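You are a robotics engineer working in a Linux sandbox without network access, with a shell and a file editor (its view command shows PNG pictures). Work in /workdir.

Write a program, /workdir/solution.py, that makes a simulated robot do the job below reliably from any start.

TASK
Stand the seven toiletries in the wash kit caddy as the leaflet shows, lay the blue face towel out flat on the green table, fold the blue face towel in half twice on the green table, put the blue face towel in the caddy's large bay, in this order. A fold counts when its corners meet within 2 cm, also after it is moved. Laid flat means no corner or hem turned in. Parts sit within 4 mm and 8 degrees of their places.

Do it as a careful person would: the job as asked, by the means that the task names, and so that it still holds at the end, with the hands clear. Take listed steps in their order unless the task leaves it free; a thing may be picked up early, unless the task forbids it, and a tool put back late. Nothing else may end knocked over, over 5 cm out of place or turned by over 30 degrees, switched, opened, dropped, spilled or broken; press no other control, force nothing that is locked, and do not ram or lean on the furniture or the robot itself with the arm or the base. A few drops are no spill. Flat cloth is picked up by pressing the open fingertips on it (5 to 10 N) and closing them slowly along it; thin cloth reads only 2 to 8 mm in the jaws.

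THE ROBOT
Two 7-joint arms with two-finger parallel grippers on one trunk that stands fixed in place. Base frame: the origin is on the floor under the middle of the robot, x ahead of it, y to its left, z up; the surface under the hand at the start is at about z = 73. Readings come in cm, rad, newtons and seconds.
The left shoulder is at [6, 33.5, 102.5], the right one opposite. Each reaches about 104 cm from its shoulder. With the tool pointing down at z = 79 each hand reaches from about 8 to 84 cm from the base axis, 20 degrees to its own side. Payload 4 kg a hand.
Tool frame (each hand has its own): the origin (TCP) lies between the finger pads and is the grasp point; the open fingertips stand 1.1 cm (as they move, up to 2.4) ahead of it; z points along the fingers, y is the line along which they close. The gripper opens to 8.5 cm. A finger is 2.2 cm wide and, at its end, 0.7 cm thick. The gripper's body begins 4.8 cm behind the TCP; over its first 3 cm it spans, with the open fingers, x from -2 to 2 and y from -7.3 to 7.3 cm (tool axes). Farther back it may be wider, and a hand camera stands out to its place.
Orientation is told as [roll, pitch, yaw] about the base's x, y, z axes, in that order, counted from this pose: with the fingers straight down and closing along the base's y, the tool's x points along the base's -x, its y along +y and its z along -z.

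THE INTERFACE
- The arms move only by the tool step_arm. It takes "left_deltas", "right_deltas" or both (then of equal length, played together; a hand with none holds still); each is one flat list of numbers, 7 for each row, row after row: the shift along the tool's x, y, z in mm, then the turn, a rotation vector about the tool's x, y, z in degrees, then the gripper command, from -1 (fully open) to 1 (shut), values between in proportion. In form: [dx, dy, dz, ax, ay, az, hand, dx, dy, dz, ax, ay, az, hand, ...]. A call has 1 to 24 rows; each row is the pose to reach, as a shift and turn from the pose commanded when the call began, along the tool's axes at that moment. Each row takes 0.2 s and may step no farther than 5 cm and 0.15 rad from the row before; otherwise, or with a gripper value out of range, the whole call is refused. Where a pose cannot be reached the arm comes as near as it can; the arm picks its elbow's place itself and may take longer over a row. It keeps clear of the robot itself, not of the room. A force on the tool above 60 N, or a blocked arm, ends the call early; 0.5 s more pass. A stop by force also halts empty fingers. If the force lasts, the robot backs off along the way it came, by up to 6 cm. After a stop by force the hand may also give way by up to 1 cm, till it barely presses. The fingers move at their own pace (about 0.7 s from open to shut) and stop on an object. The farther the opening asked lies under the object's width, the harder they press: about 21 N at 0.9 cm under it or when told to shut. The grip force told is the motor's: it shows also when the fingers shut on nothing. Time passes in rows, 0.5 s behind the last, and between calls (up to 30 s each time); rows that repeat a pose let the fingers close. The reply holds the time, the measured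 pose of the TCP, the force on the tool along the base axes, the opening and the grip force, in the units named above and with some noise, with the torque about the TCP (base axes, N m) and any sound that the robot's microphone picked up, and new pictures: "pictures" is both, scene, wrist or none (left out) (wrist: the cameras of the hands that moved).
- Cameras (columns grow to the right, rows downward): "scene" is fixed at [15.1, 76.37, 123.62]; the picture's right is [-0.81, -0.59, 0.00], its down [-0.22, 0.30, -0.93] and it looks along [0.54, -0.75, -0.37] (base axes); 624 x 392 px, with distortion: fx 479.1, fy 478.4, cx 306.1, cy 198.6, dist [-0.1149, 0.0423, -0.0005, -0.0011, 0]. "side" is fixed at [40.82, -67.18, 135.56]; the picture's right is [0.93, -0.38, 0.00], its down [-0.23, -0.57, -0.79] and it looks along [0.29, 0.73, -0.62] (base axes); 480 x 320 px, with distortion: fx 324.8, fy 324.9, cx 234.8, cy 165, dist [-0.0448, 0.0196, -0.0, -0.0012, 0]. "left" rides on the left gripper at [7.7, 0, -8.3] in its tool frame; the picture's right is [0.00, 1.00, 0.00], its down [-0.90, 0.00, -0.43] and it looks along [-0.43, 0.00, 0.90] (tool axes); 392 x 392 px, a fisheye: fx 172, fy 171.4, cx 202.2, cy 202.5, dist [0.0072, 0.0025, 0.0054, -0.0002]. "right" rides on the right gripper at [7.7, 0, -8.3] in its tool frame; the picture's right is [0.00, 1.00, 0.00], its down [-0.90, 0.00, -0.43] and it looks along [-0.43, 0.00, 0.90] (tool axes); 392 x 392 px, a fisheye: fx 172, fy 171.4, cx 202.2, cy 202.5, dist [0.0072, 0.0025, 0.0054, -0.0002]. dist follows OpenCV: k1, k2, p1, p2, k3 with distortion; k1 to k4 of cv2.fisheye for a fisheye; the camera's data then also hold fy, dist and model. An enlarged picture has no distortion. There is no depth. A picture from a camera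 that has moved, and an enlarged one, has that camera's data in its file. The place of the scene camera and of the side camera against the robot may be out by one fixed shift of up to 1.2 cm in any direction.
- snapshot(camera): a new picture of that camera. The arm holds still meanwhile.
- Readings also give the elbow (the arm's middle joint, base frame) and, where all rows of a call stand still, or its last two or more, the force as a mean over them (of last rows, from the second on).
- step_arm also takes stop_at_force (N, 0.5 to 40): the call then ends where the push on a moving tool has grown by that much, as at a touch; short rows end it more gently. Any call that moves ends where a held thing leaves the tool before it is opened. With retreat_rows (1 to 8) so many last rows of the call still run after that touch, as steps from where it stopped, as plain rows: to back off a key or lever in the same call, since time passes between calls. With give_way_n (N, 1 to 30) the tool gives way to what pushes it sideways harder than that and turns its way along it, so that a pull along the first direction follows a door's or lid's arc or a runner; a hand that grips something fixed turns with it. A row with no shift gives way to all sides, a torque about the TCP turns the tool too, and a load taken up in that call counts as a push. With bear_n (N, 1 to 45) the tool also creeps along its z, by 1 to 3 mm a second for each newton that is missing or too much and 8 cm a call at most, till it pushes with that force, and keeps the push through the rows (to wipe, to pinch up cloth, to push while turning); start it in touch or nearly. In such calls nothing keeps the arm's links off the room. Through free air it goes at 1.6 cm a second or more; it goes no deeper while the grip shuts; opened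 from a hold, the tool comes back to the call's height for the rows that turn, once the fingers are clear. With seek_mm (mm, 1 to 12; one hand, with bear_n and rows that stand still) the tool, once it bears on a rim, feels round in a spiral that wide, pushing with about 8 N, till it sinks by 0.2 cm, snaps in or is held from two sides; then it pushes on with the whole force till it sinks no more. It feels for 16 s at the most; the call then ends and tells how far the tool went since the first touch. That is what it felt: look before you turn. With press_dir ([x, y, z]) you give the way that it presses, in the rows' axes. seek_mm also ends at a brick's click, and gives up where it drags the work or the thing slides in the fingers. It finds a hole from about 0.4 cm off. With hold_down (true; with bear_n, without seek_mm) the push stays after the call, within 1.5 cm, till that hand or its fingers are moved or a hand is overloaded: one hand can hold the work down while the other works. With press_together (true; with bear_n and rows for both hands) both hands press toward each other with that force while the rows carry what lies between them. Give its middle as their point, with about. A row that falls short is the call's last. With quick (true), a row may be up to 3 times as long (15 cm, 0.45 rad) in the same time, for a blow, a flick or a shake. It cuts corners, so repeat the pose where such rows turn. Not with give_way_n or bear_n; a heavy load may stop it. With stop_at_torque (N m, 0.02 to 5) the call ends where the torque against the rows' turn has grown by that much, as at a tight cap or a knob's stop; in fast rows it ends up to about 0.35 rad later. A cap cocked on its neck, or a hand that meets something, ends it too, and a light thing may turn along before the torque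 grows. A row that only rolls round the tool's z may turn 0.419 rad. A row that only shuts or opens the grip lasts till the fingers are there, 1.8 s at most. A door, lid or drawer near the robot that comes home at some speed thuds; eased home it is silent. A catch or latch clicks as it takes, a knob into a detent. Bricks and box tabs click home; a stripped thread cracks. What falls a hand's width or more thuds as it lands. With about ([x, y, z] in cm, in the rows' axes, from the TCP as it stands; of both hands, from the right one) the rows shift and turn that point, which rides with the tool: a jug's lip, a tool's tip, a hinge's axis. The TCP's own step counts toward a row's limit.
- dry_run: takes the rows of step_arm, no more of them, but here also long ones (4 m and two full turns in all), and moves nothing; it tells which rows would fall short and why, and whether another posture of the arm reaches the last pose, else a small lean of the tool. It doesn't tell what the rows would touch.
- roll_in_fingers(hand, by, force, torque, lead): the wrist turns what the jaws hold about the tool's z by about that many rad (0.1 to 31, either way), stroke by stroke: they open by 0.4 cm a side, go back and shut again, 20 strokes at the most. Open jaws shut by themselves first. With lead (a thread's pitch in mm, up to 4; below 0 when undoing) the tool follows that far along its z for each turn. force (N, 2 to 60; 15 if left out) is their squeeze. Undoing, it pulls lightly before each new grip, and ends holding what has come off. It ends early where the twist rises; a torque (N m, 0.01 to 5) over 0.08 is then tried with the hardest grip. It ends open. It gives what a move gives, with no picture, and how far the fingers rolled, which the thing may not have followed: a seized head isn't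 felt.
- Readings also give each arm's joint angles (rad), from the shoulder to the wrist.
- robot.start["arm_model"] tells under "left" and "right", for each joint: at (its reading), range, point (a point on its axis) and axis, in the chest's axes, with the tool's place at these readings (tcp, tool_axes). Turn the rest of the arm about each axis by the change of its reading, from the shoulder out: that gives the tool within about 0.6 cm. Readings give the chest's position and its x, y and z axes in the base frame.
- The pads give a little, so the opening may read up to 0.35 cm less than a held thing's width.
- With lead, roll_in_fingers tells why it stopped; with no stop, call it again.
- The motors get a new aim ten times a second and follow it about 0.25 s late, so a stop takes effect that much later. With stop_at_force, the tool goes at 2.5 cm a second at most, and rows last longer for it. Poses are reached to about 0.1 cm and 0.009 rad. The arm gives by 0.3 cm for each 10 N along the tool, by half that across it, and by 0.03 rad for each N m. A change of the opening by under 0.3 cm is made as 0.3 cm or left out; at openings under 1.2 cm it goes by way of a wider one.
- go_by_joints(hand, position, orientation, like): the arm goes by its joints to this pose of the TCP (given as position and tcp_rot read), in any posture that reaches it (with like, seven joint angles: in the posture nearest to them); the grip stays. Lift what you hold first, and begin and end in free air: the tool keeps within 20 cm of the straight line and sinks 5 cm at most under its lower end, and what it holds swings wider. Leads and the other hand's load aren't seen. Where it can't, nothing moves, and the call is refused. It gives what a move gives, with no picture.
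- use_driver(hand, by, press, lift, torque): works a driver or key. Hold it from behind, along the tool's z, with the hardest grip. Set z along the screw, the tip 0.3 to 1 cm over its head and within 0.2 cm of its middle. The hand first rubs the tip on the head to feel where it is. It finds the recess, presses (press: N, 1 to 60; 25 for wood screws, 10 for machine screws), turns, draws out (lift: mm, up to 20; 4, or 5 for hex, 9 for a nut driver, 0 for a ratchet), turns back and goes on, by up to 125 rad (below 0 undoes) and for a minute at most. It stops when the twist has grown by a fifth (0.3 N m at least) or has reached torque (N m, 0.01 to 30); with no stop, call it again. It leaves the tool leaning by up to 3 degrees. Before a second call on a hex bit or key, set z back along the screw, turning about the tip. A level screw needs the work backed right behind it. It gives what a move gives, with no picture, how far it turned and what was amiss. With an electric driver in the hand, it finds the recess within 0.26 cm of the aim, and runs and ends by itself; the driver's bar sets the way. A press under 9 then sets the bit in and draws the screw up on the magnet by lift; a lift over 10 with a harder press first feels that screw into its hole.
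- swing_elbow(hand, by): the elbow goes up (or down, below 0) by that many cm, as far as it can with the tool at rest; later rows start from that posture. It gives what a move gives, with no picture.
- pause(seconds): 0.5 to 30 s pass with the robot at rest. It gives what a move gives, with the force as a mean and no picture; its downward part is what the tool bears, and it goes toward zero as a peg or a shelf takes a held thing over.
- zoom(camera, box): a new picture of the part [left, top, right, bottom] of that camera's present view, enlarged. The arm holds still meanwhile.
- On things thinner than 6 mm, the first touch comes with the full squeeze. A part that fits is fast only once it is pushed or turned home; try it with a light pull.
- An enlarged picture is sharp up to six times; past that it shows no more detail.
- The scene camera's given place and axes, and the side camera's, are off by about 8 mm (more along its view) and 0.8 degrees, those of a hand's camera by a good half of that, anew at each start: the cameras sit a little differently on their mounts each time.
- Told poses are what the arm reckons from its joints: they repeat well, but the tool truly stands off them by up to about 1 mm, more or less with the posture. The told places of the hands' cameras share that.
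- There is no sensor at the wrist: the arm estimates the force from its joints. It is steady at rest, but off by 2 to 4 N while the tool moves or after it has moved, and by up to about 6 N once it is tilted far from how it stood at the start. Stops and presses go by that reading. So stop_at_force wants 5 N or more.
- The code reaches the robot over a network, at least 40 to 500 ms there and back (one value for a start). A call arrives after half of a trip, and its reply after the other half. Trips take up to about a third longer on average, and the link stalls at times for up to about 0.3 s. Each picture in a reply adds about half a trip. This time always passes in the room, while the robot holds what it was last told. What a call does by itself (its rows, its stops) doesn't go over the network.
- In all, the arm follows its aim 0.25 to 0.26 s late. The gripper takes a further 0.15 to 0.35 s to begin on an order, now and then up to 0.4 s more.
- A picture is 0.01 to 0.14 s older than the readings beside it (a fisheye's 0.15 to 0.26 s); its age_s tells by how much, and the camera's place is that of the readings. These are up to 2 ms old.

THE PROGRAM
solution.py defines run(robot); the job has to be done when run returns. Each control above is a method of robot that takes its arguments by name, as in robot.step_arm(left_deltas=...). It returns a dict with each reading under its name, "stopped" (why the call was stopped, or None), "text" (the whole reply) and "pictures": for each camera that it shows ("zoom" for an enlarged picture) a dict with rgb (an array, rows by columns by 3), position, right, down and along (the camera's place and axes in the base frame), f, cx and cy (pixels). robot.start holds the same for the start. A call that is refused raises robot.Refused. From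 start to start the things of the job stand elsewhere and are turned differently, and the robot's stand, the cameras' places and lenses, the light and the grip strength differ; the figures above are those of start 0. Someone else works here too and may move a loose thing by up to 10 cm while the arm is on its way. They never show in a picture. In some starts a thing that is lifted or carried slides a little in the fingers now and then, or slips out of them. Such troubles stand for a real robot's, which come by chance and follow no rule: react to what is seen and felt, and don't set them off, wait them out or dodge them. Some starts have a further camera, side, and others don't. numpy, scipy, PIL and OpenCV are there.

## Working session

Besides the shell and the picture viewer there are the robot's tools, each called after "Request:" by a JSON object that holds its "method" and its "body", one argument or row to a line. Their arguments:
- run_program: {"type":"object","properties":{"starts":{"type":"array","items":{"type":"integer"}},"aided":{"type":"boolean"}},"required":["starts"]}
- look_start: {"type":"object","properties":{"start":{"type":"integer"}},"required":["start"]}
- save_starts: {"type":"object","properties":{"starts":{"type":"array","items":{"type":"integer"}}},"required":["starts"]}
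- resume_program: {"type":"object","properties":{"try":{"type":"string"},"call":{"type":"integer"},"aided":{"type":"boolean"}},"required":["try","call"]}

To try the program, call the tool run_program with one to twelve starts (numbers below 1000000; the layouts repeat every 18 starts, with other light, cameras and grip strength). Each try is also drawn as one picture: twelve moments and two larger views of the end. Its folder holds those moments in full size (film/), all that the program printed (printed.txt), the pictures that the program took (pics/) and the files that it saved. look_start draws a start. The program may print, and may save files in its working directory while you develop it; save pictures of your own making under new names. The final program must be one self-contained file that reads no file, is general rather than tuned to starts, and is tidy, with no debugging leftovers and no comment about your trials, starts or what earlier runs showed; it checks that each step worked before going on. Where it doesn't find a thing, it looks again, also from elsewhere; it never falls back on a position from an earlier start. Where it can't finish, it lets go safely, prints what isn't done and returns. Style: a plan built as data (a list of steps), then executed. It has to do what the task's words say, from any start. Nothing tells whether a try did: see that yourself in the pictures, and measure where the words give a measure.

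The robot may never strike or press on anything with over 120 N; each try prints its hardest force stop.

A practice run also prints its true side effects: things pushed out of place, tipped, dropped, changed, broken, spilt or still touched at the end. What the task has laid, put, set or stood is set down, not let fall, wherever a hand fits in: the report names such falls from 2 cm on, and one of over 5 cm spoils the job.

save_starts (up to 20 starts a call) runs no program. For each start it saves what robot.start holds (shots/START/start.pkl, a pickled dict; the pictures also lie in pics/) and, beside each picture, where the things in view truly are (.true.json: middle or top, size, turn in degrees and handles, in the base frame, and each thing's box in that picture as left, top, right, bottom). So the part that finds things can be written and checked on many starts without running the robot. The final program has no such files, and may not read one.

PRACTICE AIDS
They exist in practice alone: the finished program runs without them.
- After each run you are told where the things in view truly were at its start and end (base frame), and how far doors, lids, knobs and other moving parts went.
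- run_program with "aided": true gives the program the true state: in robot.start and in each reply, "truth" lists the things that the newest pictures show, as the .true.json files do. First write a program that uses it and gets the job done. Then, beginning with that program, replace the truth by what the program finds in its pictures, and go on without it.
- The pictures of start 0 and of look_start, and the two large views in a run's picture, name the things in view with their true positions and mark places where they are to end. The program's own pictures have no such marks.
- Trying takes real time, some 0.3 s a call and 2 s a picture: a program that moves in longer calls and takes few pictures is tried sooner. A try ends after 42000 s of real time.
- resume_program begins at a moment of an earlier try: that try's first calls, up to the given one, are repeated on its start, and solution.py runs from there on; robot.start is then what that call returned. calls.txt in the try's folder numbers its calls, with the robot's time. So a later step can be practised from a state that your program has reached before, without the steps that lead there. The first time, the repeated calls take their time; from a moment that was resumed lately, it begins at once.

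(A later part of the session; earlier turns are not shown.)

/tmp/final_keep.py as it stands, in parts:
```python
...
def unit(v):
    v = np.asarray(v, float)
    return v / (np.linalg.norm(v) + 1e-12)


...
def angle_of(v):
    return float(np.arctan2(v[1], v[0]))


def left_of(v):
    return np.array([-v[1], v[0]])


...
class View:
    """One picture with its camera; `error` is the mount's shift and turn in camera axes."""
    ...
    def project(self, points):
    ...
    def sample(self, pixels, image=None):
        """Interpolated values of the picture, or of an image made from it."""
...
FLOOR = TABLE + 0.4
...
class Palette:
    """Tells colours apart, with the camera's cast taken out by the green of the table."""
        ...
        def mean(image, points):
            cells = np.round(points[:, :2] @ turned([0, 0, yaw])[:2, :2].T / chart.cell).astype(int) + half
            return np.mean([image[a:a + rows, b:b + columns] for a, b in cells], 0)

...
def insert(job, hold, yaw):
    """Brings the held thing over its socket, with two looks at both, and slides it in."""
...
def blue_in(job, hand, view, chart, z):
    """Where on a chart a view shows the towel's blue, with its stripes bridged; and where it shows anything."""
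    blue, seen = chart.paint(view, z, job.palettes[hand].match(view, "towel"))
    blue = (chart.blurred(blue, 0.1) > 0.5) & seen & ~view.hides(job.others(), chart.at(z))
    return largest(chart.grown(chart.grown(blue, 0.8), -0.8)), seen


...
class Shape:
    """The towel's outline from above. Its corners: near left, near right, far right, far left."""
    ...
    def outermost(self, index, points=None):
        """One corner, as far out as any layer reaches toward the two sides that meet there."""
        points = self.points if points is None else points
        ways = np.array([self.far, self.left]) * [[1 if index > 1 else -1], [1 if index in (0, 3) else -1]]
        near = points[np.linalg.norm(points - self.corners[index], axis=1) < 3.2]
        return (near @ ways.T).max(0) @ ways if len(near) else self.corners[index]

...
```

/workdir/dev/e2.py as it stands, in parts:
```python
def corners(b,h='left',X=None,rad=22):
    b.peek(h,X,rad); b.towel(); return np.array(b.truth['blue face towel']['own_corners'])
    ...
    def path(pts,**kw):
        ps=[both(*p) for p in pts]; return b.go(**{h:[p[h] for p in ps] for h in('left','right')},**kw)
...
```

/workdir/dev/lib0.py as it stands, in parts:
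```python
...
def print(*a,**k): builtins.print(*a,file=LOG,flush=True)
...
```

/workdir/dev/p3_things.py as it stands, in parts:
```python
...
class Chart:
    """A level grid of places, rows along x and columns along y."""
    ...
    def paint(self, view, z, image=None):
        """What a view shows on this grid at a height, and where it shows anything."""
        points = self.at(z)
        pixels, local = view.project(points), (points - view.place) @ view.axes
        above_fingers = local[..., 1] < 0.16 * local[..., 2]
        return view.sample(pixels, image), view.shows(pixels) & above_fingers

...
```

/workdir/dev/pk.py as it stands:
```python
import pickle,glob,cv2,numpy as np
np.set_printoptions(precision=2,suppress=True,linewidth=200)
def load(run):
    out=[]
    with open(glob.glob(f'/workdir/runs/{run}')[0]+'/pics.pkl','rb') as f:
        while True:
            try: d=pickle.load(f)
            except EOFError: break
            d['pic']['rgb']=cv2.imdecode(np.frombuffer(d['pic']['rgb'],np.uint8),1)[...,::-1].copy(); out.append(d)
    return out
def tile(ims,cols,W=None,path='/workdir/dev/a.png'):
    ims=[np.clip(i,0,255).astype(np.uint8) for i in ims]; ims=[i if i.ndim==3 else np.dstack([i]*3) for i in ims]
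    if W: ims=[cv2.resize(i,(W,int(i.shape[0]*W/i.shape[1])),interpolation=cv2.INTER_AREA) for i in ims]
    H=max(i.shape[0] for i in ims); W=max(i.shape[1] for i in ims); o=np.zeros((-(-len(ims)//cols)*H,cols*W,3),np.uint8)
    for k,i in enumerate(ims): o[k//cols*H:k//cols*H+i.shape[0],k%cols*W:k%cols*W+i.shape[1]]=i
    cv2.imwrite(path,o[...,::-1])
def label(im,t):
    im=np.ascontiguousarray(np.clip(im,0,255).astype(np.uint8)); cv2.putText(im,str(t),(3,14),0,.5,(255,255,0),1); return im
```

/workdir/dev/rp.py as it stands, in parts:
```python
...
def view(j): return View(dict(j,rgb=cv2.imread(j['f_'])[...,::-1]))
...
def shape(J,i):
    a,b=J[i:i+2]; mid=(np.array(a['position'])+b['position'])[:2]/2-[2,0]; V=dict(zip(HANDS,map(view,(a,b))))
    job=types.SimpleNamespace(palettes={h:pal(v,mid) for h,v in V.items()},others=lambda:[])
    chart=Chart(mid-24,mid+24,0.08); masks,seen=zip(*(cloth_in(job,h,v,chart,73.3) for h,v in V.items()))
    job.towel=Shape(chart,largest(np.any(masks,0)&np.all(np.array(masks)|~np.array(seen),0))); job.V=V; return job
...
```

```bash
cd /workdir && cat dev/off.py; grep -n "class Chart" -A48 dev/p3_things.py; cat dev/p2_edges.py | sed -n 1,200p | grep -n "def \|\"\"\"" ; grep -n "def sharpness" -A16 dev/p*.py | cut -d- -f3-; grep -n "^BAY\|^FLOOR\|^RIM\|^TABLE\|^CADDY" dev/p3_things.py; cat > dev/t41.py <<'EOF'
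import sys; sys.path.insert(0,'/workdir/dev')
from off import *
from pk import *
import pickle
data=[]
for d in sorted(glob.glob('/workdir/runs/026_*')):
    P=load(d.split('/')[-1])
    sel=[p for p in P if 'corner_views' in p['by'] and '_exp3' in p['by']]
    top=[p for p in P if 'lies_in_bay' in p['by'] and p['kind']=='zoom']
    f2=[p for p in P if 'corner_views' in p['by'] and '_exp2' in p['by']]
    groups=[sel[1:4]]+[sel[5+3*k:8+3*k] for k in range(4)]
    data.append(dict(start=d[-3:],groups=groups,top=top[-1],extra=[sel[0],sel[4]],f2=f2[:3][::-1]))
pickle.dump(data,open('/workdir/dev/c026.pkl','wb'))
ims=[]
for D in data:
    for p in D['groups'][0]:
        c=np.array(p['truth']['blue face towel']['own_corners']); v=View(p['pic'],p['err']['right'])
        ch=Chart(c[2,:2]+[-6,-3],c[2,:2]+[1.5,4],0.03)
        im=ch.paint(v,76.0)[0]
        ims.append(label(im[::-1,::-1],D['start']))
tile(ims,9,200)
EOF
python3 dev/t41.py
```

```text
from pk import *
import pickle,time,glob,os
src=''.join(open('/workdir/dev/'+f).read() for f in sorted(os.listdir('/workdir/dev')) if f[0]=='p' and f[1].isdigit())
exec(src)
LOGGED=[]
def log(*a): LOGGED.append(a)
189:class Chart:
190-    """A level grid of places, rows along x and columns along y."""
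191-
192-    def __init__(self, low, high, cell):
193-        self.low, self.cell = np.array(low, float), cell
194-        self.xy = np.dstack(np.meshgrid(*(np.arange(a, b, cell) for a, b in zip(low, high)), indexing="ij"))
195-
196-    def at(self, z):
197-        return np.dstack([self.xy, np.full(self.xy.shape[:2], z)])
198-
199-    def paint(self, view, z, image=None):
200-        """What a view shows on this grid at a height, and where it shows anything."""
201-        points = self.at(z)
202-        pixels, local = view.project(points), (points - view.place) @ view.axes
203-        above_fingers = local[..., 1] < 0.16 * local[..., 2]
204-        return view.sample(pixels, image), view.shows(pixels) & above_fingers
205-
206-    def blurred(self, image, radius):
207-        return cv2.GaussianBlur(np.float32(image), (0, 0), radius / self.cell)
208-
209-    def grown(self, mask, by):
210-        """The mask, grown or (below 0) shrunk by so much."""
211-        if by < 0:
212-            return ~self.grown(~mask, -by)
213-        return cv2.distanceTransform(np.uint8(~mask), cv2.DIST_L2, 5) * self.cell <= by
214-
215-    def value(self, image, xy):
216-        """The image's values at places."""
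217-        return ndimage.map_coordinates(np.float32(image), np.moveaxis((xy - self.low) / self.cell, -1, 0), order=1)
218-
219-    def peaks(self, scores, count, apart):
220-        scores = scores.copy()
221-        for _ in range(count):
222-            index = np.unravel_index(scores.argmax(), scores.shape)
223-            yield self.xy[index], float(scores[index])
224-            scores[np.linalg.norm(self.xy - self.xy[index], axis=2) < apart] = -np.inf
225-
226-
227-class Palette:
228-    """Tells colours apart, with the camera's cast taken out by the green of the table."""
229-
230-    def __init__(self, table_colour=TABLE_GREEN):
231-        self.gain = np.float32(TABLE_GREEN * table_colour[1] / table_colour)
232-
233-    def match(self, view, colour):
234-        """An image that tells, from 0 to 1, where the view has that colour."""
235-        rgb = cv2.GaussianBlur(np.float32(view.rgb), (0, 0), 0.6)
236-        burnt_out, glaring = np.clip((rgb.min(2, keepdims=True) - 215) / 30, 0, 1), rgb.max(2) > 240
237-        rgb = rgb * (self.gain + burnt_out * (1 - self.gain)) / 255
5:def ring(middle, radius, count=32):
6:    """Points on a level circle, and the directions along it (counterclockwise)."""
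12:def stroke(start, end, count=8, spare=0.25):
13:    """Points on a straight edge, and the direction along it."""
20:def rectangle(middle, size, count=8, spare=0.25):
25:def reverse(outline):
29:def placed(outline, origin, axes):
34:    """Where a picture shows an outline: the first clear step of colour, coming from its left side."""
36:    def __init__(self, view, outline, reach):
59:    def misses(self, view, outline):
60:        """How far each point of the outline lies from the traced edge."""
64:def fit_outlines(scene, guess, reaches, spread=None):
65:    """Tunes the numbers for which scene(numbers) gives pairs of a view and an outline.
68:    """
74:        def misses(values):
85:def sharpness(view, outline, placings):
86:    """Rates many placings of an outline's points by the steps of colour across it."""
93:def lattice(steps, counts):
94:    """All combinations of up to so many steps either way."""
dev/p2_edges.py:85:def sharpness(view, outline, placings):
    """Rates many placings of an outline's points by the steps of colour across it."""
    along = view.project(outline[:, 0] + 0.01 * outline[:, 1]) - view.project(outline[:, 0])
    x, y = left_of(along.T) / np.linalg.norm(along, axis=1)
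    steps = (view.sample(view.project(placings), view.slopes) * np.column_stack([x * x, 2 * x * y, y * y])).sum(-1)
    return (1 - 0.35 / (np.sqrt(np.abs(steps)) + 0.35)).mean(-1)


def lattice(steps, counts):
    """All combinations of up to so many steps either way."""
    rows = (step * np.arange(-count, count + 1) for step, count in zip(steps, counts))
    return np.stack(np.meshgrid(*rows), -1).reshape(-1, len(steps))
5:TABLE = 73.0
6:FLOOR = TABLE + 0.4
7:RIM = TABLE + 2.4
9:CADDY_SIZE = (28.2, 19.8)
10:BAY_MIDDLE, BAY_SIZE = (4.8, 0.0), (17.4, 18.6)
11:TABLE_GREEN = np.array([0.76, 1.0, 0.89])
```

View /workdir/dev/a.png

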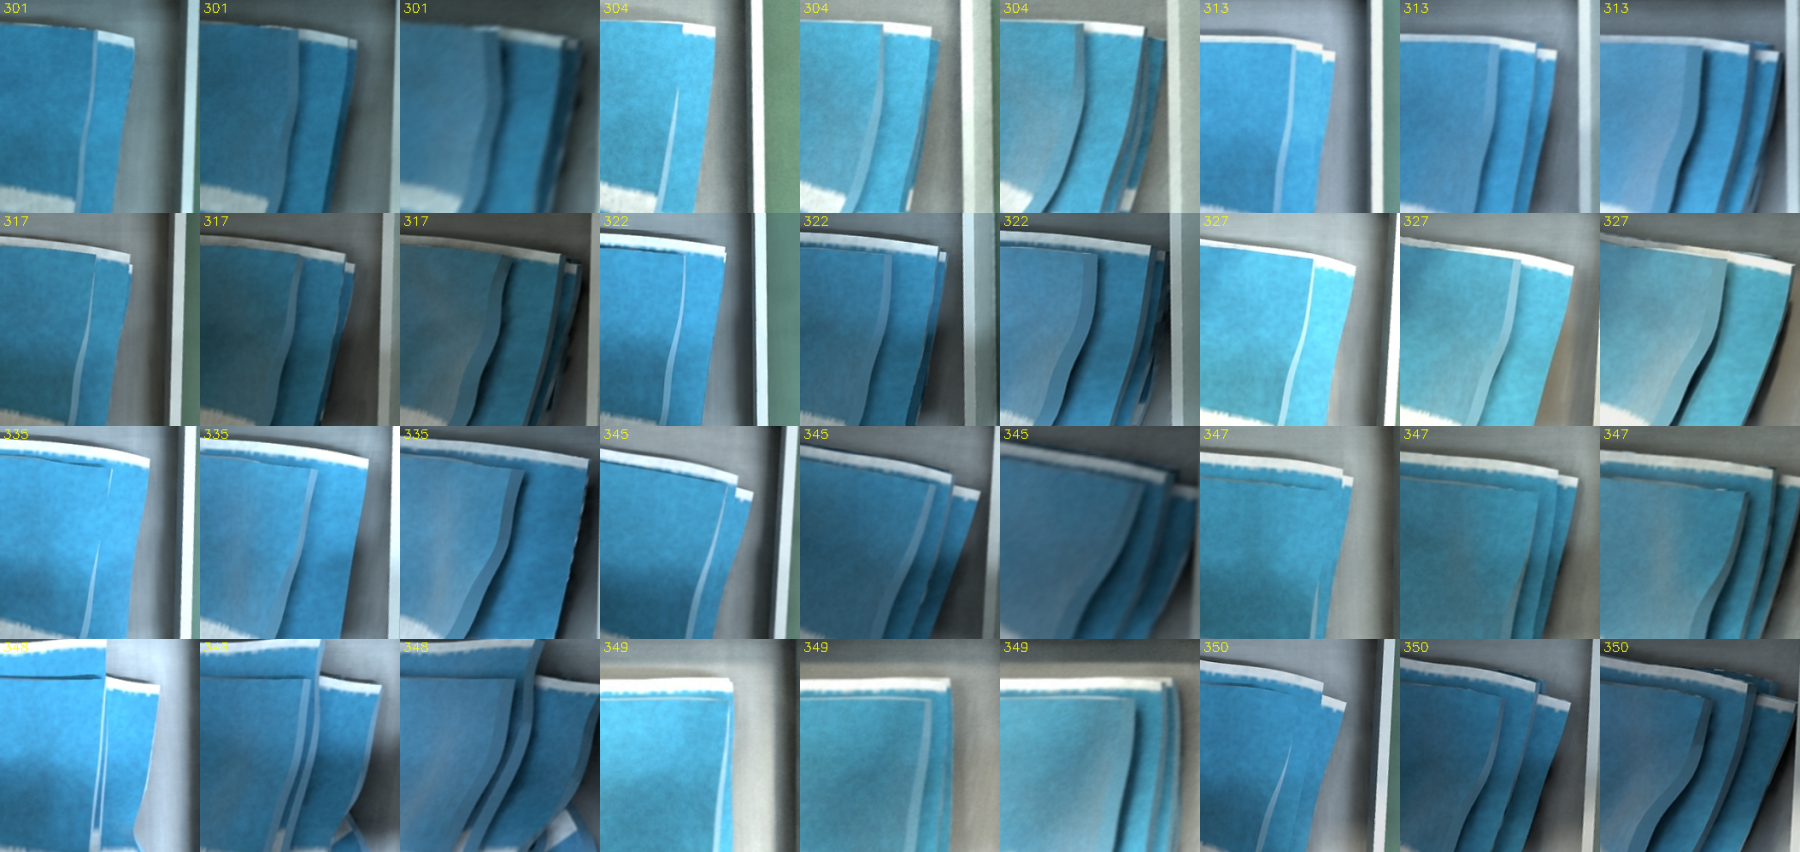

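```bash
cd /workdir && cat > dev/t42.py <<'EOF'
import sys; sys.path.insert(0,'/workdir/dev')
from off import *
import pickle,types
rows=[];tops=[]
for d in sorted(glob.glob('/workdir/runs/019_*')+glob.glob('/workdir/runs/024_*')+glob.glob('/workdir/runs/026_*')):
    P=load(d.split('/')[-1])
    p=[p for p in P if 'lies_in_bay' in p['by'] and p['kind']=='zoom'][0]
    cal=[q for q in P if 'calibrate' in q['by'] and q['cam']=='right'][0]
    tops.append((d[-12:],p,cal))
pickle.dump(tops,open('/workdir/dev/tops.pkl','wb'))
EOF
python3 dev/t42.py; cat > dev/t43.py <<'EOF'
import sys; sys.path.insert(0,'/workdir/dev')
from off import *
import pickle,types
def mkjob(cal):
    im=np.float32(cal['pic']['rgb']).reshape(-1,3); g=im[(im[:,1]>1.1*im[:,0])&(im[:,1]>.95*im[:,2])]
    return types.SimpleNamespace(palettes={'right':Palette(np.median(g,0))},others=lambda:[])
if __name__=='__main__':
  R=[]
  for name,p,cal in pickle.load(open('/workdir/dev/tops.pkl','rb')):
    job=mkjob(cal); c=np.array(p['truth']['blue face towel']['own_corners']); v=View(p['pic'],p['err']['right'])
    m=v.place[:2]; ch=Chart(m-14,m+14,0.08)
    s=Shape(ch,blue_in(job,'right',v,ch,FLOOR+1.5)[0])
    far=unit(s.corners[3]-s.corners[0]); left=left_of(far)
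    out=[]
    for L in (s.left,left):
        F=-left_of(L)
        u=(s.points-s.corners[3])@F; sp=((s.points[(u<-1)&(u>-3.5)])@L).max()
        out+=[sp-c[3,:2]@L, sp-c[2,:2]@L, sp-c[0,:2]@L, sp-c[1,:2]@L]
    R.append(out); print(name,np.array(out[:4]),'sum32 %.2f sum01 %.2f'%(out[0]+out[1],out[2]+out[3]),'d %.2f'%(out[1]-out[0]),'ang',round(np.degrees(angle_of(s.left)-angle_of(left)),1))
  R=np.array(R)
  for k in (0,4):
    d=R[:,k+1]-R[:,k]; A=np.c_[R[:,k],np.ones(len(R))]; w=np.linalg.lstsq(A,d,rcond=None)[0]; print('sd d',d.std(),'fit',w,'res',(A@w-d).std(), (R[:,k]+R[:,k+1]).mean(),(R[:,k]+R[:,k+1]).std())
EOF
python3 dev/t43.py
```

```text
019_start282 [13.68 13.57 14.07 14.5 ] sum32 27.24 sum01 28.57 d -0.11 ang -1.2
019_start283 [13.77 13.26 14.13 14.43] sum32 27.03 sum01 28.56 d -0.51 ang -2.8
019_start284 [13.74 13.51 14.02 14.32] sum32 27.25 sum01 28.34 d -0.22 ang -0.6
019_start285 [13.27 13.87 14.58 14.36] sum32 27.15 sum01 28.94 d 0.60 ang -5.1
019_start286 [12.72 14.09 13.92 14.51] sum32 26.81 sum01 28.44 d 1.37 ang -3.9
019_start287 [13.53 13.73 14.73 14.21] sum32 27.25 sum01 28.94 d 0.20 ang -5.4
019_start288 [13.11 13.42 14.12 14.12] sum32 26.53 sum01 28.25 d 0.31 ang -3.4
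019_start289 [13.36 14.07 14.74 14.66] sum32 27.43 sum01 29.40 d 0.71 ang -2.6
019_start290 [13.39 13.66 13.97 14.25] sum32 27.05 sum01 28.22 d 0.27 ang -3.6
019_start291 [13.23 13.71 14.55 14.47] sum32 26.94 sum01 29.02 d 0.48 ang -2.4
019_start292 [13.09 13.72 13.93 14.34] sum32 26.81 sum01 28.27 d 0.62 ang -3.2
019_start293 [12.71 13.91 13.69 14.42] sum32 26.62 sum01 28.11 d 1.20 ang -3.0
024_start324 [13.76 12.55 13.87 12.96] sum32 26.32 sum01 26.83 d -1.21 ang 1.1
024_start325 [12.98 13.96 14.14 13.73] sum32 26.94 sum01 27.87 d 0.98 ang -1.1
024_start326 [12.97 12.77 14.44 13.89] sum32 25.74 sum01 28.33 d -0.20 ang -4.0
024_start327 [12.55 14.43 13.77 14.74] sum32 26.99 sum01 28.51 d 1.88 ang -1.5
024_start328 [13.65 13.84 14.88 14.51] sum32 27.49 sum01 29.39 d 0.20 ang -4.1
024_start329 [13.4  13.44 13.87 14.7 ] sum32 26.85 sum01 28.57 d 0.04 ang -4.7
024_start330 [13.33 13.91 13.48 13.07] sum32 27.24 sum01 26.56 d 0.58 ang -1.5
024_start331 [13.66 13.76 14.85 14.55] sum32 27.42 sum01 29.40 d 0.10 ang -5.0
024_start332 [13.17 13.74 13.9  13.61] sum32 26.91 sum01 27.51 d 0.57 ang -2.7
024_start333 [13.03 13.85 14.44 14.55] sum32 26.88 sum01 28.98 d 0.81 ang -3.0
024_start334 [12.95 13.57 13.91 14.27] sum32 26.51 sum01 28.18 d 0.62 ang 0.6
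024_start335 [13.28 14.16 13.8  14.04] sum32 27.45 sum01 27.84 d 0.88 ang 0.4
026_start301 [13.02 13.68 14.34 14.35] sum32 26.70 sum01 28.69 d 0.66 ang -4.0
026_start304 [12.88 14.05 14.08 13.6 ] sum32 26.93 sum01 27.68 d 1.17 ang -1.5
026_start313 [13.36 13.95 14.25 14.68] sum32 27.30 sum01 28.94 d 0.59 ang -2.9
026_start317 [12.97 13.66 14.14 14.3 ] sum32 26.63 sum01 28.44 d 0.69 ang -1.6
026_start322 [12.88 13.97 14.23 14.35] sum32 26.85 sum01 28.58 d 1.09 ang -2.1
026_start327 [13.54 13.49 15.04 14.22] sum32 27.03 sum01 29.26 d -0.04 ang -5.8
026_start335 [13.82 13.8  15.05 14.52] sum32 27.62 sum01 29.58 d -0.02 ang -4.4
026_start345 [14.01 13.4  14.23 14.96] sum32 27.42 sum01 29.18 d -0.61 ang -2.7
026_start347 [13.89 13.29 14.2  14.63] sum32 27.18 sum01 28.83 d -0.60 ang -1.7
026_start348 [13.59 13.89 13.61 15.59] sum32 27.48 sum01 29.20 d 0.30 ang -3.8
026_start349 [13.68 13.15 13.75 13.54] sum32 26.82 sum01 27.29 d -0.53 ang -2.3
026_start350 [13.2  13.67 13.96 14.91] sum32 26.87 sum01 28.87 d 0.47 ang -2.6
sd d 0.6248397028082485 fit [-1.47 19.91] res 0.3208032848557652 26.991187844690323 0.37504406404784685
sd d 0.6133266576160571 fit [-1.44 19.62] res 0.32933874873947294 27.10552470784819 0.38601202215235375
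```

```bash
cd /workdir && cat > dev/t44.py <<'EOF'
from t43 import *
def profile(view, corner, left):
    far=-left_of(left)
    inward, back = np.arange(4.5, -1.0, -0.03), np.linspace(1.3, 3.1, 30)
    P=[]
    for slant in np.linspace(-0.1,0.3,9):
        xy = corner + np.multiply.outer(inward[:,None] + slant*(back-1.0), left) - np.multiply.outer(back, far)
        pts=np.dstack([xy,np.full(xy.shape[:2],FLOOR+2.5)])
        col=np.log(view.sample(view.project(pts)).mean(1)+10)
        P.append(np.linalg.norm(ndimage.gaussian_filter1d(col,SIG,axis=0,order=1)-ndimage.gaussian_filter1d(col,6,axis=0,order=1),axis=1))
    return inward,np.max(P,0)
SIG=1.5
data=pickle.load(open('/workdir/dev/c026.pkl','rb')); cals={n[-3:]:c for n,p,c in pickle.load(open('/workdir/dev/tops.pkl','rb')) if n[:3]=='026'}
for vi in (1,2):
  R=[]
  for D in data:
    job=mkjob(cals[D['start']]); p=D['top']; v=View(p['pic'],p['err']['right']); m=v.place[:2]; ch=Chart(m-14,m+14,0.08)
    s=Shape(ch,blue_in(job,'right',v,ch,FLOOR+1.5)[0]); line=''
    for g in D['groups']:
        p=g[1]; v=View(p['pic'],p['err']['right']); c=np.array(p['truth']['blue face towel']['own_corners'])
        ch=Chart(c[2,:2]-6,c[2,:2]+6,0.06); b,seen=blue_in(job,'right',v,ch,FLOOR+1.0)
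        s.corners[2]=c[:2,:2].mean(0); corner=s.outermost(2,ch.xy[b&seen])
        y=c[:,:2]@s.left
        p=g[vi]; v=View(p['pic'],p['err']['right'])
        i,P=profile(v,corner,s.left); true=y[3]-corner@s.left
        inner=P[i>true+1.0]; sig=P[np.abs(i-true-.1)<.4].max()
        k=np.argmax((P>0.006)&(P==ndimage.maximum_filter1d(P,9)))
        R.append([corner@s.left-y.min(),i[k]-true,i[k]-(y[3]-y.min()),inner.max() if len(inner) else 0,sig])
        line+=' | %.2f %.2f n%.1f s%.0f'%(*R[-1][:2],R[-1][3]*1e3,sig*1e3)
    print(D['start'],line)
  R=np.array(R); print(R.mean(0),R.std(0),R[:,3].max(),R[:,4].min())
EOF
cd dev && python3 t44.py
```

```text
301  | -0.25 0.97 n5.8 s100 | -0.40 1.22 n7.1 s103 | -0.28 3.00 n7.1 s79 | -0.01 1.24 n6.8 s86 | -0.30 2.66 n7.8 s28
304  | -0.22 1.49 n7.3 s84 | -0.18 1.62 n7.8 s71 | 0.22 3.18 n9.2 s95 | 0.18 3.28 n7.6 s52 | -0.12 1.83 n8.0 s58
313  | -0.13 0.80 n5.3 s117 | -0.28 0.27 n5.7 s86 | -0.16 1.33 n6.7 s122 | -0.07 3.10 n8.2 s57 | -0.04 1.27 n6.1 s99
317  | -0.19 2.89 n7.3 s143 | -0.56 0.90 n5.5 s130 | -0.40 1.41 n7.1 s126 | -0.35 1.70 n6.3 s70 | -0.37 1.36 n7.7 s139
322  | -0.08 1.05 n8.4 s64 | -0.20 -0.05 n4.3 s94 | -0.14 0.95 n5.6 s139 | -0.16 2.37 n6.8 s86 | -0.22 -0.06 n5.1 s90
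327  | -0.05 2.88 n11.0 s79 | 0.11 -0.04 n5.9 s116 | -0.19 0.64 n5.4 s116 | -0.13 3.06 n6.5 s45 | -0.24 0.06 n4.5 s112
335  | -0.03 3.17 n9.6 s109 | -0.27 1.81 n7.0 s131 | -0.15 1.94 n6.3 s106 | -0.17 1.25 n6.1 s113 | -0.09 2.02 n6.0 s122
345  | -0.23 2.31 n6.5 s126 | -0.20 -0.03 n4.9 s125 | -0.25 0.99 n6.1 s140 | -0.30 3.13 n10.8 s74 | -0.27 2.13 n6.5 s114
347  | -0.35 2.90 n9.1 s66 | -0.27 0.74 n5.8 s52 | -0.38 2.19 n6.1 s74 | -0.33 2.50 n7.3 s49 | -0.35 3.18 n6.8 s74
348  | 0.08 2.47 n9.2 s138 | 0.08 0.99 n7.8 s115 | 0.12 2.44 n7.0 s134 | 0.06 2.18 n7.0 s140 | 0.10 2.17 n8.6 s120
349  | -0.22 3.76 n6.7 s90 | -0.58 1.31 n7.4 s75 | -0.17 3.17 n8.8 s92 | -0.10 3.32 n11.3 s19 | -0.31 1.31 n6.5 s81
350  | -0.27 1.65 n7.5 s126 | -0.20 1.58 n8.0 s112 | -0.22 3.01 n8.3 s108 | -0.25 2.92 n9.3 s72 | -0.25 1.57 n6.1 s97
[-0.18  1.84  2.02  0.01  0.1 ] [0.16 1.01 0.99 0.   0.03] 0.011330461129546165 0.019383447244763374
301  | -0.25 0.49 n5.8 s78 | -0.40 0.56 n4.6 s60 | -0.28 0.99 n5.7 s38 | -0.01 0.40 n5.3 s45 | -0.30 0.89 n6.3 s29
304  | -0.22 3.02 n6.7 s121 | -0.18 1.53 n8.8 s69 | 0.22 1.11 n7.0 s85 | 0.18 0.16 n5.5 s58 | -0.12 0.27 n5.8 s15
313  | -0.13 -0.22 n5.1 s229 | -0.28 0.30 n4.4 s176 | -0.16 0.52 n4.8 s240 | -0.07 3.04 n6.1 s126 | -0.04 0.25 n4.6 s167
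317  | -0.19 -0.41 n5.7 s100 | -0.56 0.24 n6.0 s45 | -0.40 1.38 n7.1 s128 | -0.35 -0.04 n5.8 s29 | -0.37 0.52 n5.1 s148
322  | -0.08 0.27 n4.4 s37 | -0.20 -0.11 n4.1 s32 | -0.14 0.02 n5.4 s52 | -0.16 1.65 n7.0 s24 | -0.22 0.27 n4.1 s33
327  | -0.05 2.85 n7.1 s40 | 0.11 -0.49 n5.7 s31 | -0.19 2.92 n6.1 s405 | -0.13 -0.33 n5.8 s97 | -0.24 -0.39 n4.6 s180
335  | -0.03 1.49 n6.3 s321 | -0.27 0.91 n5.8 s190 | -0.15 0.14 n5.6 s272 | -0.17 0.29 n5.5 s270 | -0.09 1.66 n6.1 s224
345  | -0.23 0.45 n5.5 s97 | -0.20 1.56 n6.3 s35 | -0.25 0.78 n5.4 s88 | -0.30 2.29 n8.6 s27 | -0.27 -0.66 n5.5 s30
347  | -0.35 0.59 n5.3 s48 | -0.27 0.71 n5.0 s76 | -0.38 2.19 n6.2 s25 | -0.33 -0.65 n5.5 s27 | -0.35 1.11 n6.6 s81
348  | 0.08 0.76 n5.8 s288 | 0.08 -0.51 n5.9 s35 | 0.12 1.69 n6.7 s299 | 0.06 1.01 n6.9 s166 | 0.10 1.15 n7.2 s33
349  | -0.22 1.42 n6.0 s220 | -0.58 1.19 n6.1 s117 | -0.17 -0.31 n5.8 s195 | -0.10 1.52 n8.2 s43 | -0.31 1.13 n6.2 s147
350  | -0.27 1.26 n6.2 s103 | -0.20 -0.13 n6.0 s54 | -0.22 -0.53 n5.1 s71 | -0.25 2.89 n7.2 s59 | -0.25 1.18 n7.1 s40
[-0.18  0.8   0.99  0.01  0.11] [0.16 0.96 0.98 0.   0.09] 0.008846470154821873 0.015492012724280357
```

```bash
cd /workdir/dev && sed -i 's/P>0.006/P>0.016/; s/for vi in (1,2)/for vi in (1,)/' t44.py && python3 t44.py; python3 m022.py | cut -c1-40,80-; python3 m023.py | cut -c1-40,80-; python3 m025.py | cut -c1-40,80-
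```

```text
301  | -0.25 0.13 n5.8 s100 | -0.40 0.17 n7.1 s103 | -0.28 0.03 n7.1 s79 | -0.01 0.19 n6.8 s86 | -0.30 -0.10 n7.8 s28
304  | -0.22 -0.19 n7.3 s84 | -0.18 -0.03 n7.8 s71 | 0.22 -0.27 n9.2 s95 | 0.18 0.04 n7.6 s52 | -0.12 -0.09 n8.0 s58
313  | -0.13 0.29 n5.3 s117 | -0.28 0.27 n5.7 s86 | -0.16 0.34 n6.7 s122 | -0.07 0.25 n8.2 s57 | -0.04 0.19 n6.1 s99
317  | -0.19 -0.02 n7.3 s143 | -0.56 0.00 n5.5 s130 | -0.40 -0.27 n7.1 s126 | -0.35 -0.10 n6.3 s70 | -0.37 -0.23 n7.7 s139
322  | -0.08 -0.12 n8.4 s64 | -0.20 -0.05 n4.3 s94 | -0.14 -0.04 n5.6 s139 | -0.16 0.06 n6.8 s86 | -0.22 -0.06 n5.1 s90
327  | -0.05 -0.03 n11.0 s79 | 0.11 -0.04 n5.9 s116 | -0.19 0.10 n5.4 s116 | -0.13 0.33 n6.5 s45 | -0.24 0.06 n4.5 s112
335  | -0.03 0.23 n9.6 s109 | -0.27 0.16 n7.0 s131 | -0.15 -0.04 n6.3 s106 | -0.17 -0.07 n6.1 s113 | -0.09 0.04 n6.0 s122
345  | -0.23 -0.24 n6.5 s126 | -0.20 -0.03 n4.9 s125 | -0.25 0.09 n6.1 s140 | -0.30 -0.29 n10.8 s74 | -0.27 -0.03 n6.5 s114
347  | -0.35 -0.40 n9.1 s66 | -0.27 -0.34 n5.8 s52 | -0.38 -0.36 n6.1 s74 | -0.33 -0.41 n7.3 s49 | -0.35 -0.24 n6.8 s74
348  | 0.08 0.10 n9.2 s138 | 0.08 -0.27 n7.8 s115 | 0.12 0.13 n7.0 s134 | 0.06 0.02 n7.0 s140 | 0.10 0.01 n8.6 s120
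349  | -0.22 0.16 n6.7 s90 | -0.58 0.05 n7.4 s75 | -0.17 0.11 n8.8 s92 | -0.10 -0.19 n11.3 s19 | -0.31 0.08 n6.5 s81
350  | -0.27 -0.30 n7.5 s126 | -0.20 -0.25 n8.0 s112 | -0.22 -0.23 n8.3 s108 | -0.25 -0.26 n9.3 s72 | -0.25 -0.32 n6.1 s97
[-0.18 -0.04  0.15  0.01  0.1 ] [0.16 0.19 0.22 0.   0.03] 0.011330461129546165 0.019383447244763374
300 socket 0.12 yaw 0 corners plan 1.80 . ]  rel c2 y: c1,c0,c3 [[-0.3, 0.2, 0.2], [-1.0, -1.8, -1.2]]
301 socket 0.10 yaw 0 corners plan 1.58 .5]  rel c2 y: c1,c0,c3 [[-0.1, 0.2, -0.6], [-0.8, -0.6, 0.7]]
302 socket 0.15 yaw 0 corners plan 1.24 . ]  rel c2 y: c1,c0,c3 [[-0.4, 0.1, -0.1], [-0.8, -1.0, 0.2]]
303 socket 0.22 yaw 0 corners plan 1.32 .2]  rel c2 y: c1,c0,c3 [[0.1, 0.2, 0.0], [-0.6, -1.3, 0.0]]
304 socket 0.17 yaw 1 corners plan 1.90 .2]  rel c2 y: c1,c0,c3 [[-0.4, -0.0, -0.0], [-1.0, -1.9, -0.8]]
305 socket 0.22 yaw 1 corners plan 0.94 .2]  rel c2 y: c1,c0,c3 [[0.3, 0.6, 0.1], [0.2, 0.0, 0.8]]
306 socket 0.10 yaw 0 corners plan 1.10 .2]  rel c2 y: c1,c0,c3 [[0.1, 0.3, 0.3], [-0.8, -0.9, 0.2]]
307 socket 0.07 yaw 0 corners plan 1.36 .2]  rel c2 y: c1,c0,c3 [[-0.2, 0.2, -0.2], [-0.7, -1.3, 0.0]]
308 socket 0.17 yaw 0 corners plan 1.32 .4]  rel c2 y: c1,c0,c3 [[-0.2, -0.1, 0.0], [-0.8, -0.8, 0.5]]
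309 socket 0.26 yaw 1 corners plan 1.80 .2]  rel c2 y: c1,c0,c3 [[0.2, 0.2, 0.4], [-1.0, -1.8, -0.6]]
310 socket 0.19 yaw 0 corners plan 1.22 .9]  rel c2 y: c1,c0,c3 [[0.0, -0.0, -0.3], [-0.7, -1.2, -0.0]]
311 socket 0.14 yaw 0 corners plan 1.39 .3]  rel c2 y: c1,c0,c3 [[-0.5, 0.3, 0.2], [-0.8, -0.2, 0.4]]
312 socket 0.14 yaw 0 corners plan 0.72 .5]  rel c2 y: c1,c0,c3 [[0.4, 0.6, 0.0], [0.6, 0.4, 0.4]]
313 socket 0.14 yaw 0 corners plan 2.14 .5]  rel c2 y: c1,c0,c3 [[-1.7, -0.1, -0.8], [-1.3, -0.9, -0.9]]
314 socket 0.13 yaw 0 corners plan 1.50 .8]  rel c2 y: c1,c0,c3 [[0.0, -0.0, 0.0], [-0.7, -1.5, -0.3]]
315 socket 0.17 yaw 0 corners plan 1.41 .2]  rel c2 y: c1,c0,c3 [[-0.0, 0.2, 0.0], [-0.5, -0.6, 0.8]]
316 socket 0.14 yaw 1 corners plan 1.40 . ]  rel c2 y: c1,c0,c3 [[-0.1, 0.4, 0.0], [-0.7, -0.3, 0.7]]
317 socket 0.13 yaw 0 corners plan 1.40 .3]  rel c2 y: c1,c0,c3 [[-0.8, 0.3, -0.8], [-1.0, -0.2, 0.4]]
318 socket 0.14 yaw 0 corners plan 1.12 .1]  rel c2 y: c1,c0,c3 [[-0.2, 0.3, -0.1], [-1.0, -0.5, 0.1]]
319 socket 0.14 yaw 0 corners plan 1.41 .2]  rel c2 y: c1,c0,c3 [[0.0, -0.1, -0.3], [-0.6, -0.8, 0.6]]
320 socket 0.18 yaw 0 corners plan 1.26 .2]  rel c2 y: c1,c0,c3 [[-0.1, 0.2, -0.9], [-1.0, -0.8, -0.3]]
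321 socket 0.10 yaw 1 corners plan 1.50 .5]  rel c2 y: c1,c0,c3 [[-0.1, 0.8, 1.1], [-1.1, -1.1, -0.2]]
322 socket 0.11 yaw 0 corners plan 2.06 .8]  rel c2 y: c1,c0,c3 [[-0.1, 0.7, 0.4], [-0.6, 0.4, 1.4]]
323 socket 0.14 yaw 0 corners plan 1.43 .1]  rel c2 y: c1,c0,c3 [[-0.4, 0.0, -0.1], [-0.9, -0.3, 0.5]]
342 socket 0.10 yaw 0 corners plan 1.30 .2]  rel c2 y: c1,c0,c3 [[0.2, 0.6, 0.5], [-0.4, -0.9, 0.4]]
343 socket 0.17 yaw 0 corners plan 1.39 .1]  rel c2 y: c1,c0,c3 [[-0.1, 0.3, -0.6], [-0.6, 0.1, 0.7]]
344 socket 0.18 yaw 0 corners plan 1.32 .3]  rel c2 y: c1,c0,c3 [[-0.5, -0.0, 0.2], [-0.8, -1.0, 0.3]]
345 socket 0.19 yaw 1 corners plan 1.80 .4]  rel c2 y: c1,c0,c3 [[-0.3, 0.7, 0.7], [-0.7, -0.1, 0.8]]
346 socket 0.25 yaw 1 corners plan 1.41 .2]  rel c2 y: c1,c0,c3 [[-0.3, -0.1, -0.2], [-0.7, -1.4, -0.4]]
347 socket 0.14 yaw 0 corners plan 2.06 . ]  rel c2 y: c1,c0,c3 [[-1.2, 0.6, -0.6], [-1.1, -0.1, 0.3]]
348 socket 0.14 yaw 1 corners plan 0.95 .2]  rel c2 y: c1,c0,c3 [[0.1, 0.4, 0.1], [-0.1, -0.2, 0.7]]
349 socket 0.14 yaw 0 corners plan 1.88 .5]  rel c2 y: c1,c0,c3 [[-0.2, 0.2, 0.6], [-0.7, -0.4, 1.0]]
350 socket 0.16 yaw 0 corners plan 1.00 .9]  rel c2 y: c1,c0,c3 [[-0.0, 0.1, -0.4], [-1.0, -0.9, -0.1]]
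351 socket 0.15 yaw 0 corners plan 1.41 .4]  rel c2 y: c1,c0,c3 [[-0.1, 0.4, 0.2], [-0.3, -0.2, 1.1]]
352 socket 0.21 yaw 1 corners plan 1.30 .9]  rel c2 y: c1,c0,c3 [[0.0, 0.7, 0.1], [-0.8, -0.1, 0.5]]
353 socket 0.29 yaw 0 corners plan 0.81 . ]  rel c2 y: c1,c0,c3 [[0.0, 0.4, 0.1], [-0.6, -0.7, 0.0]]
```

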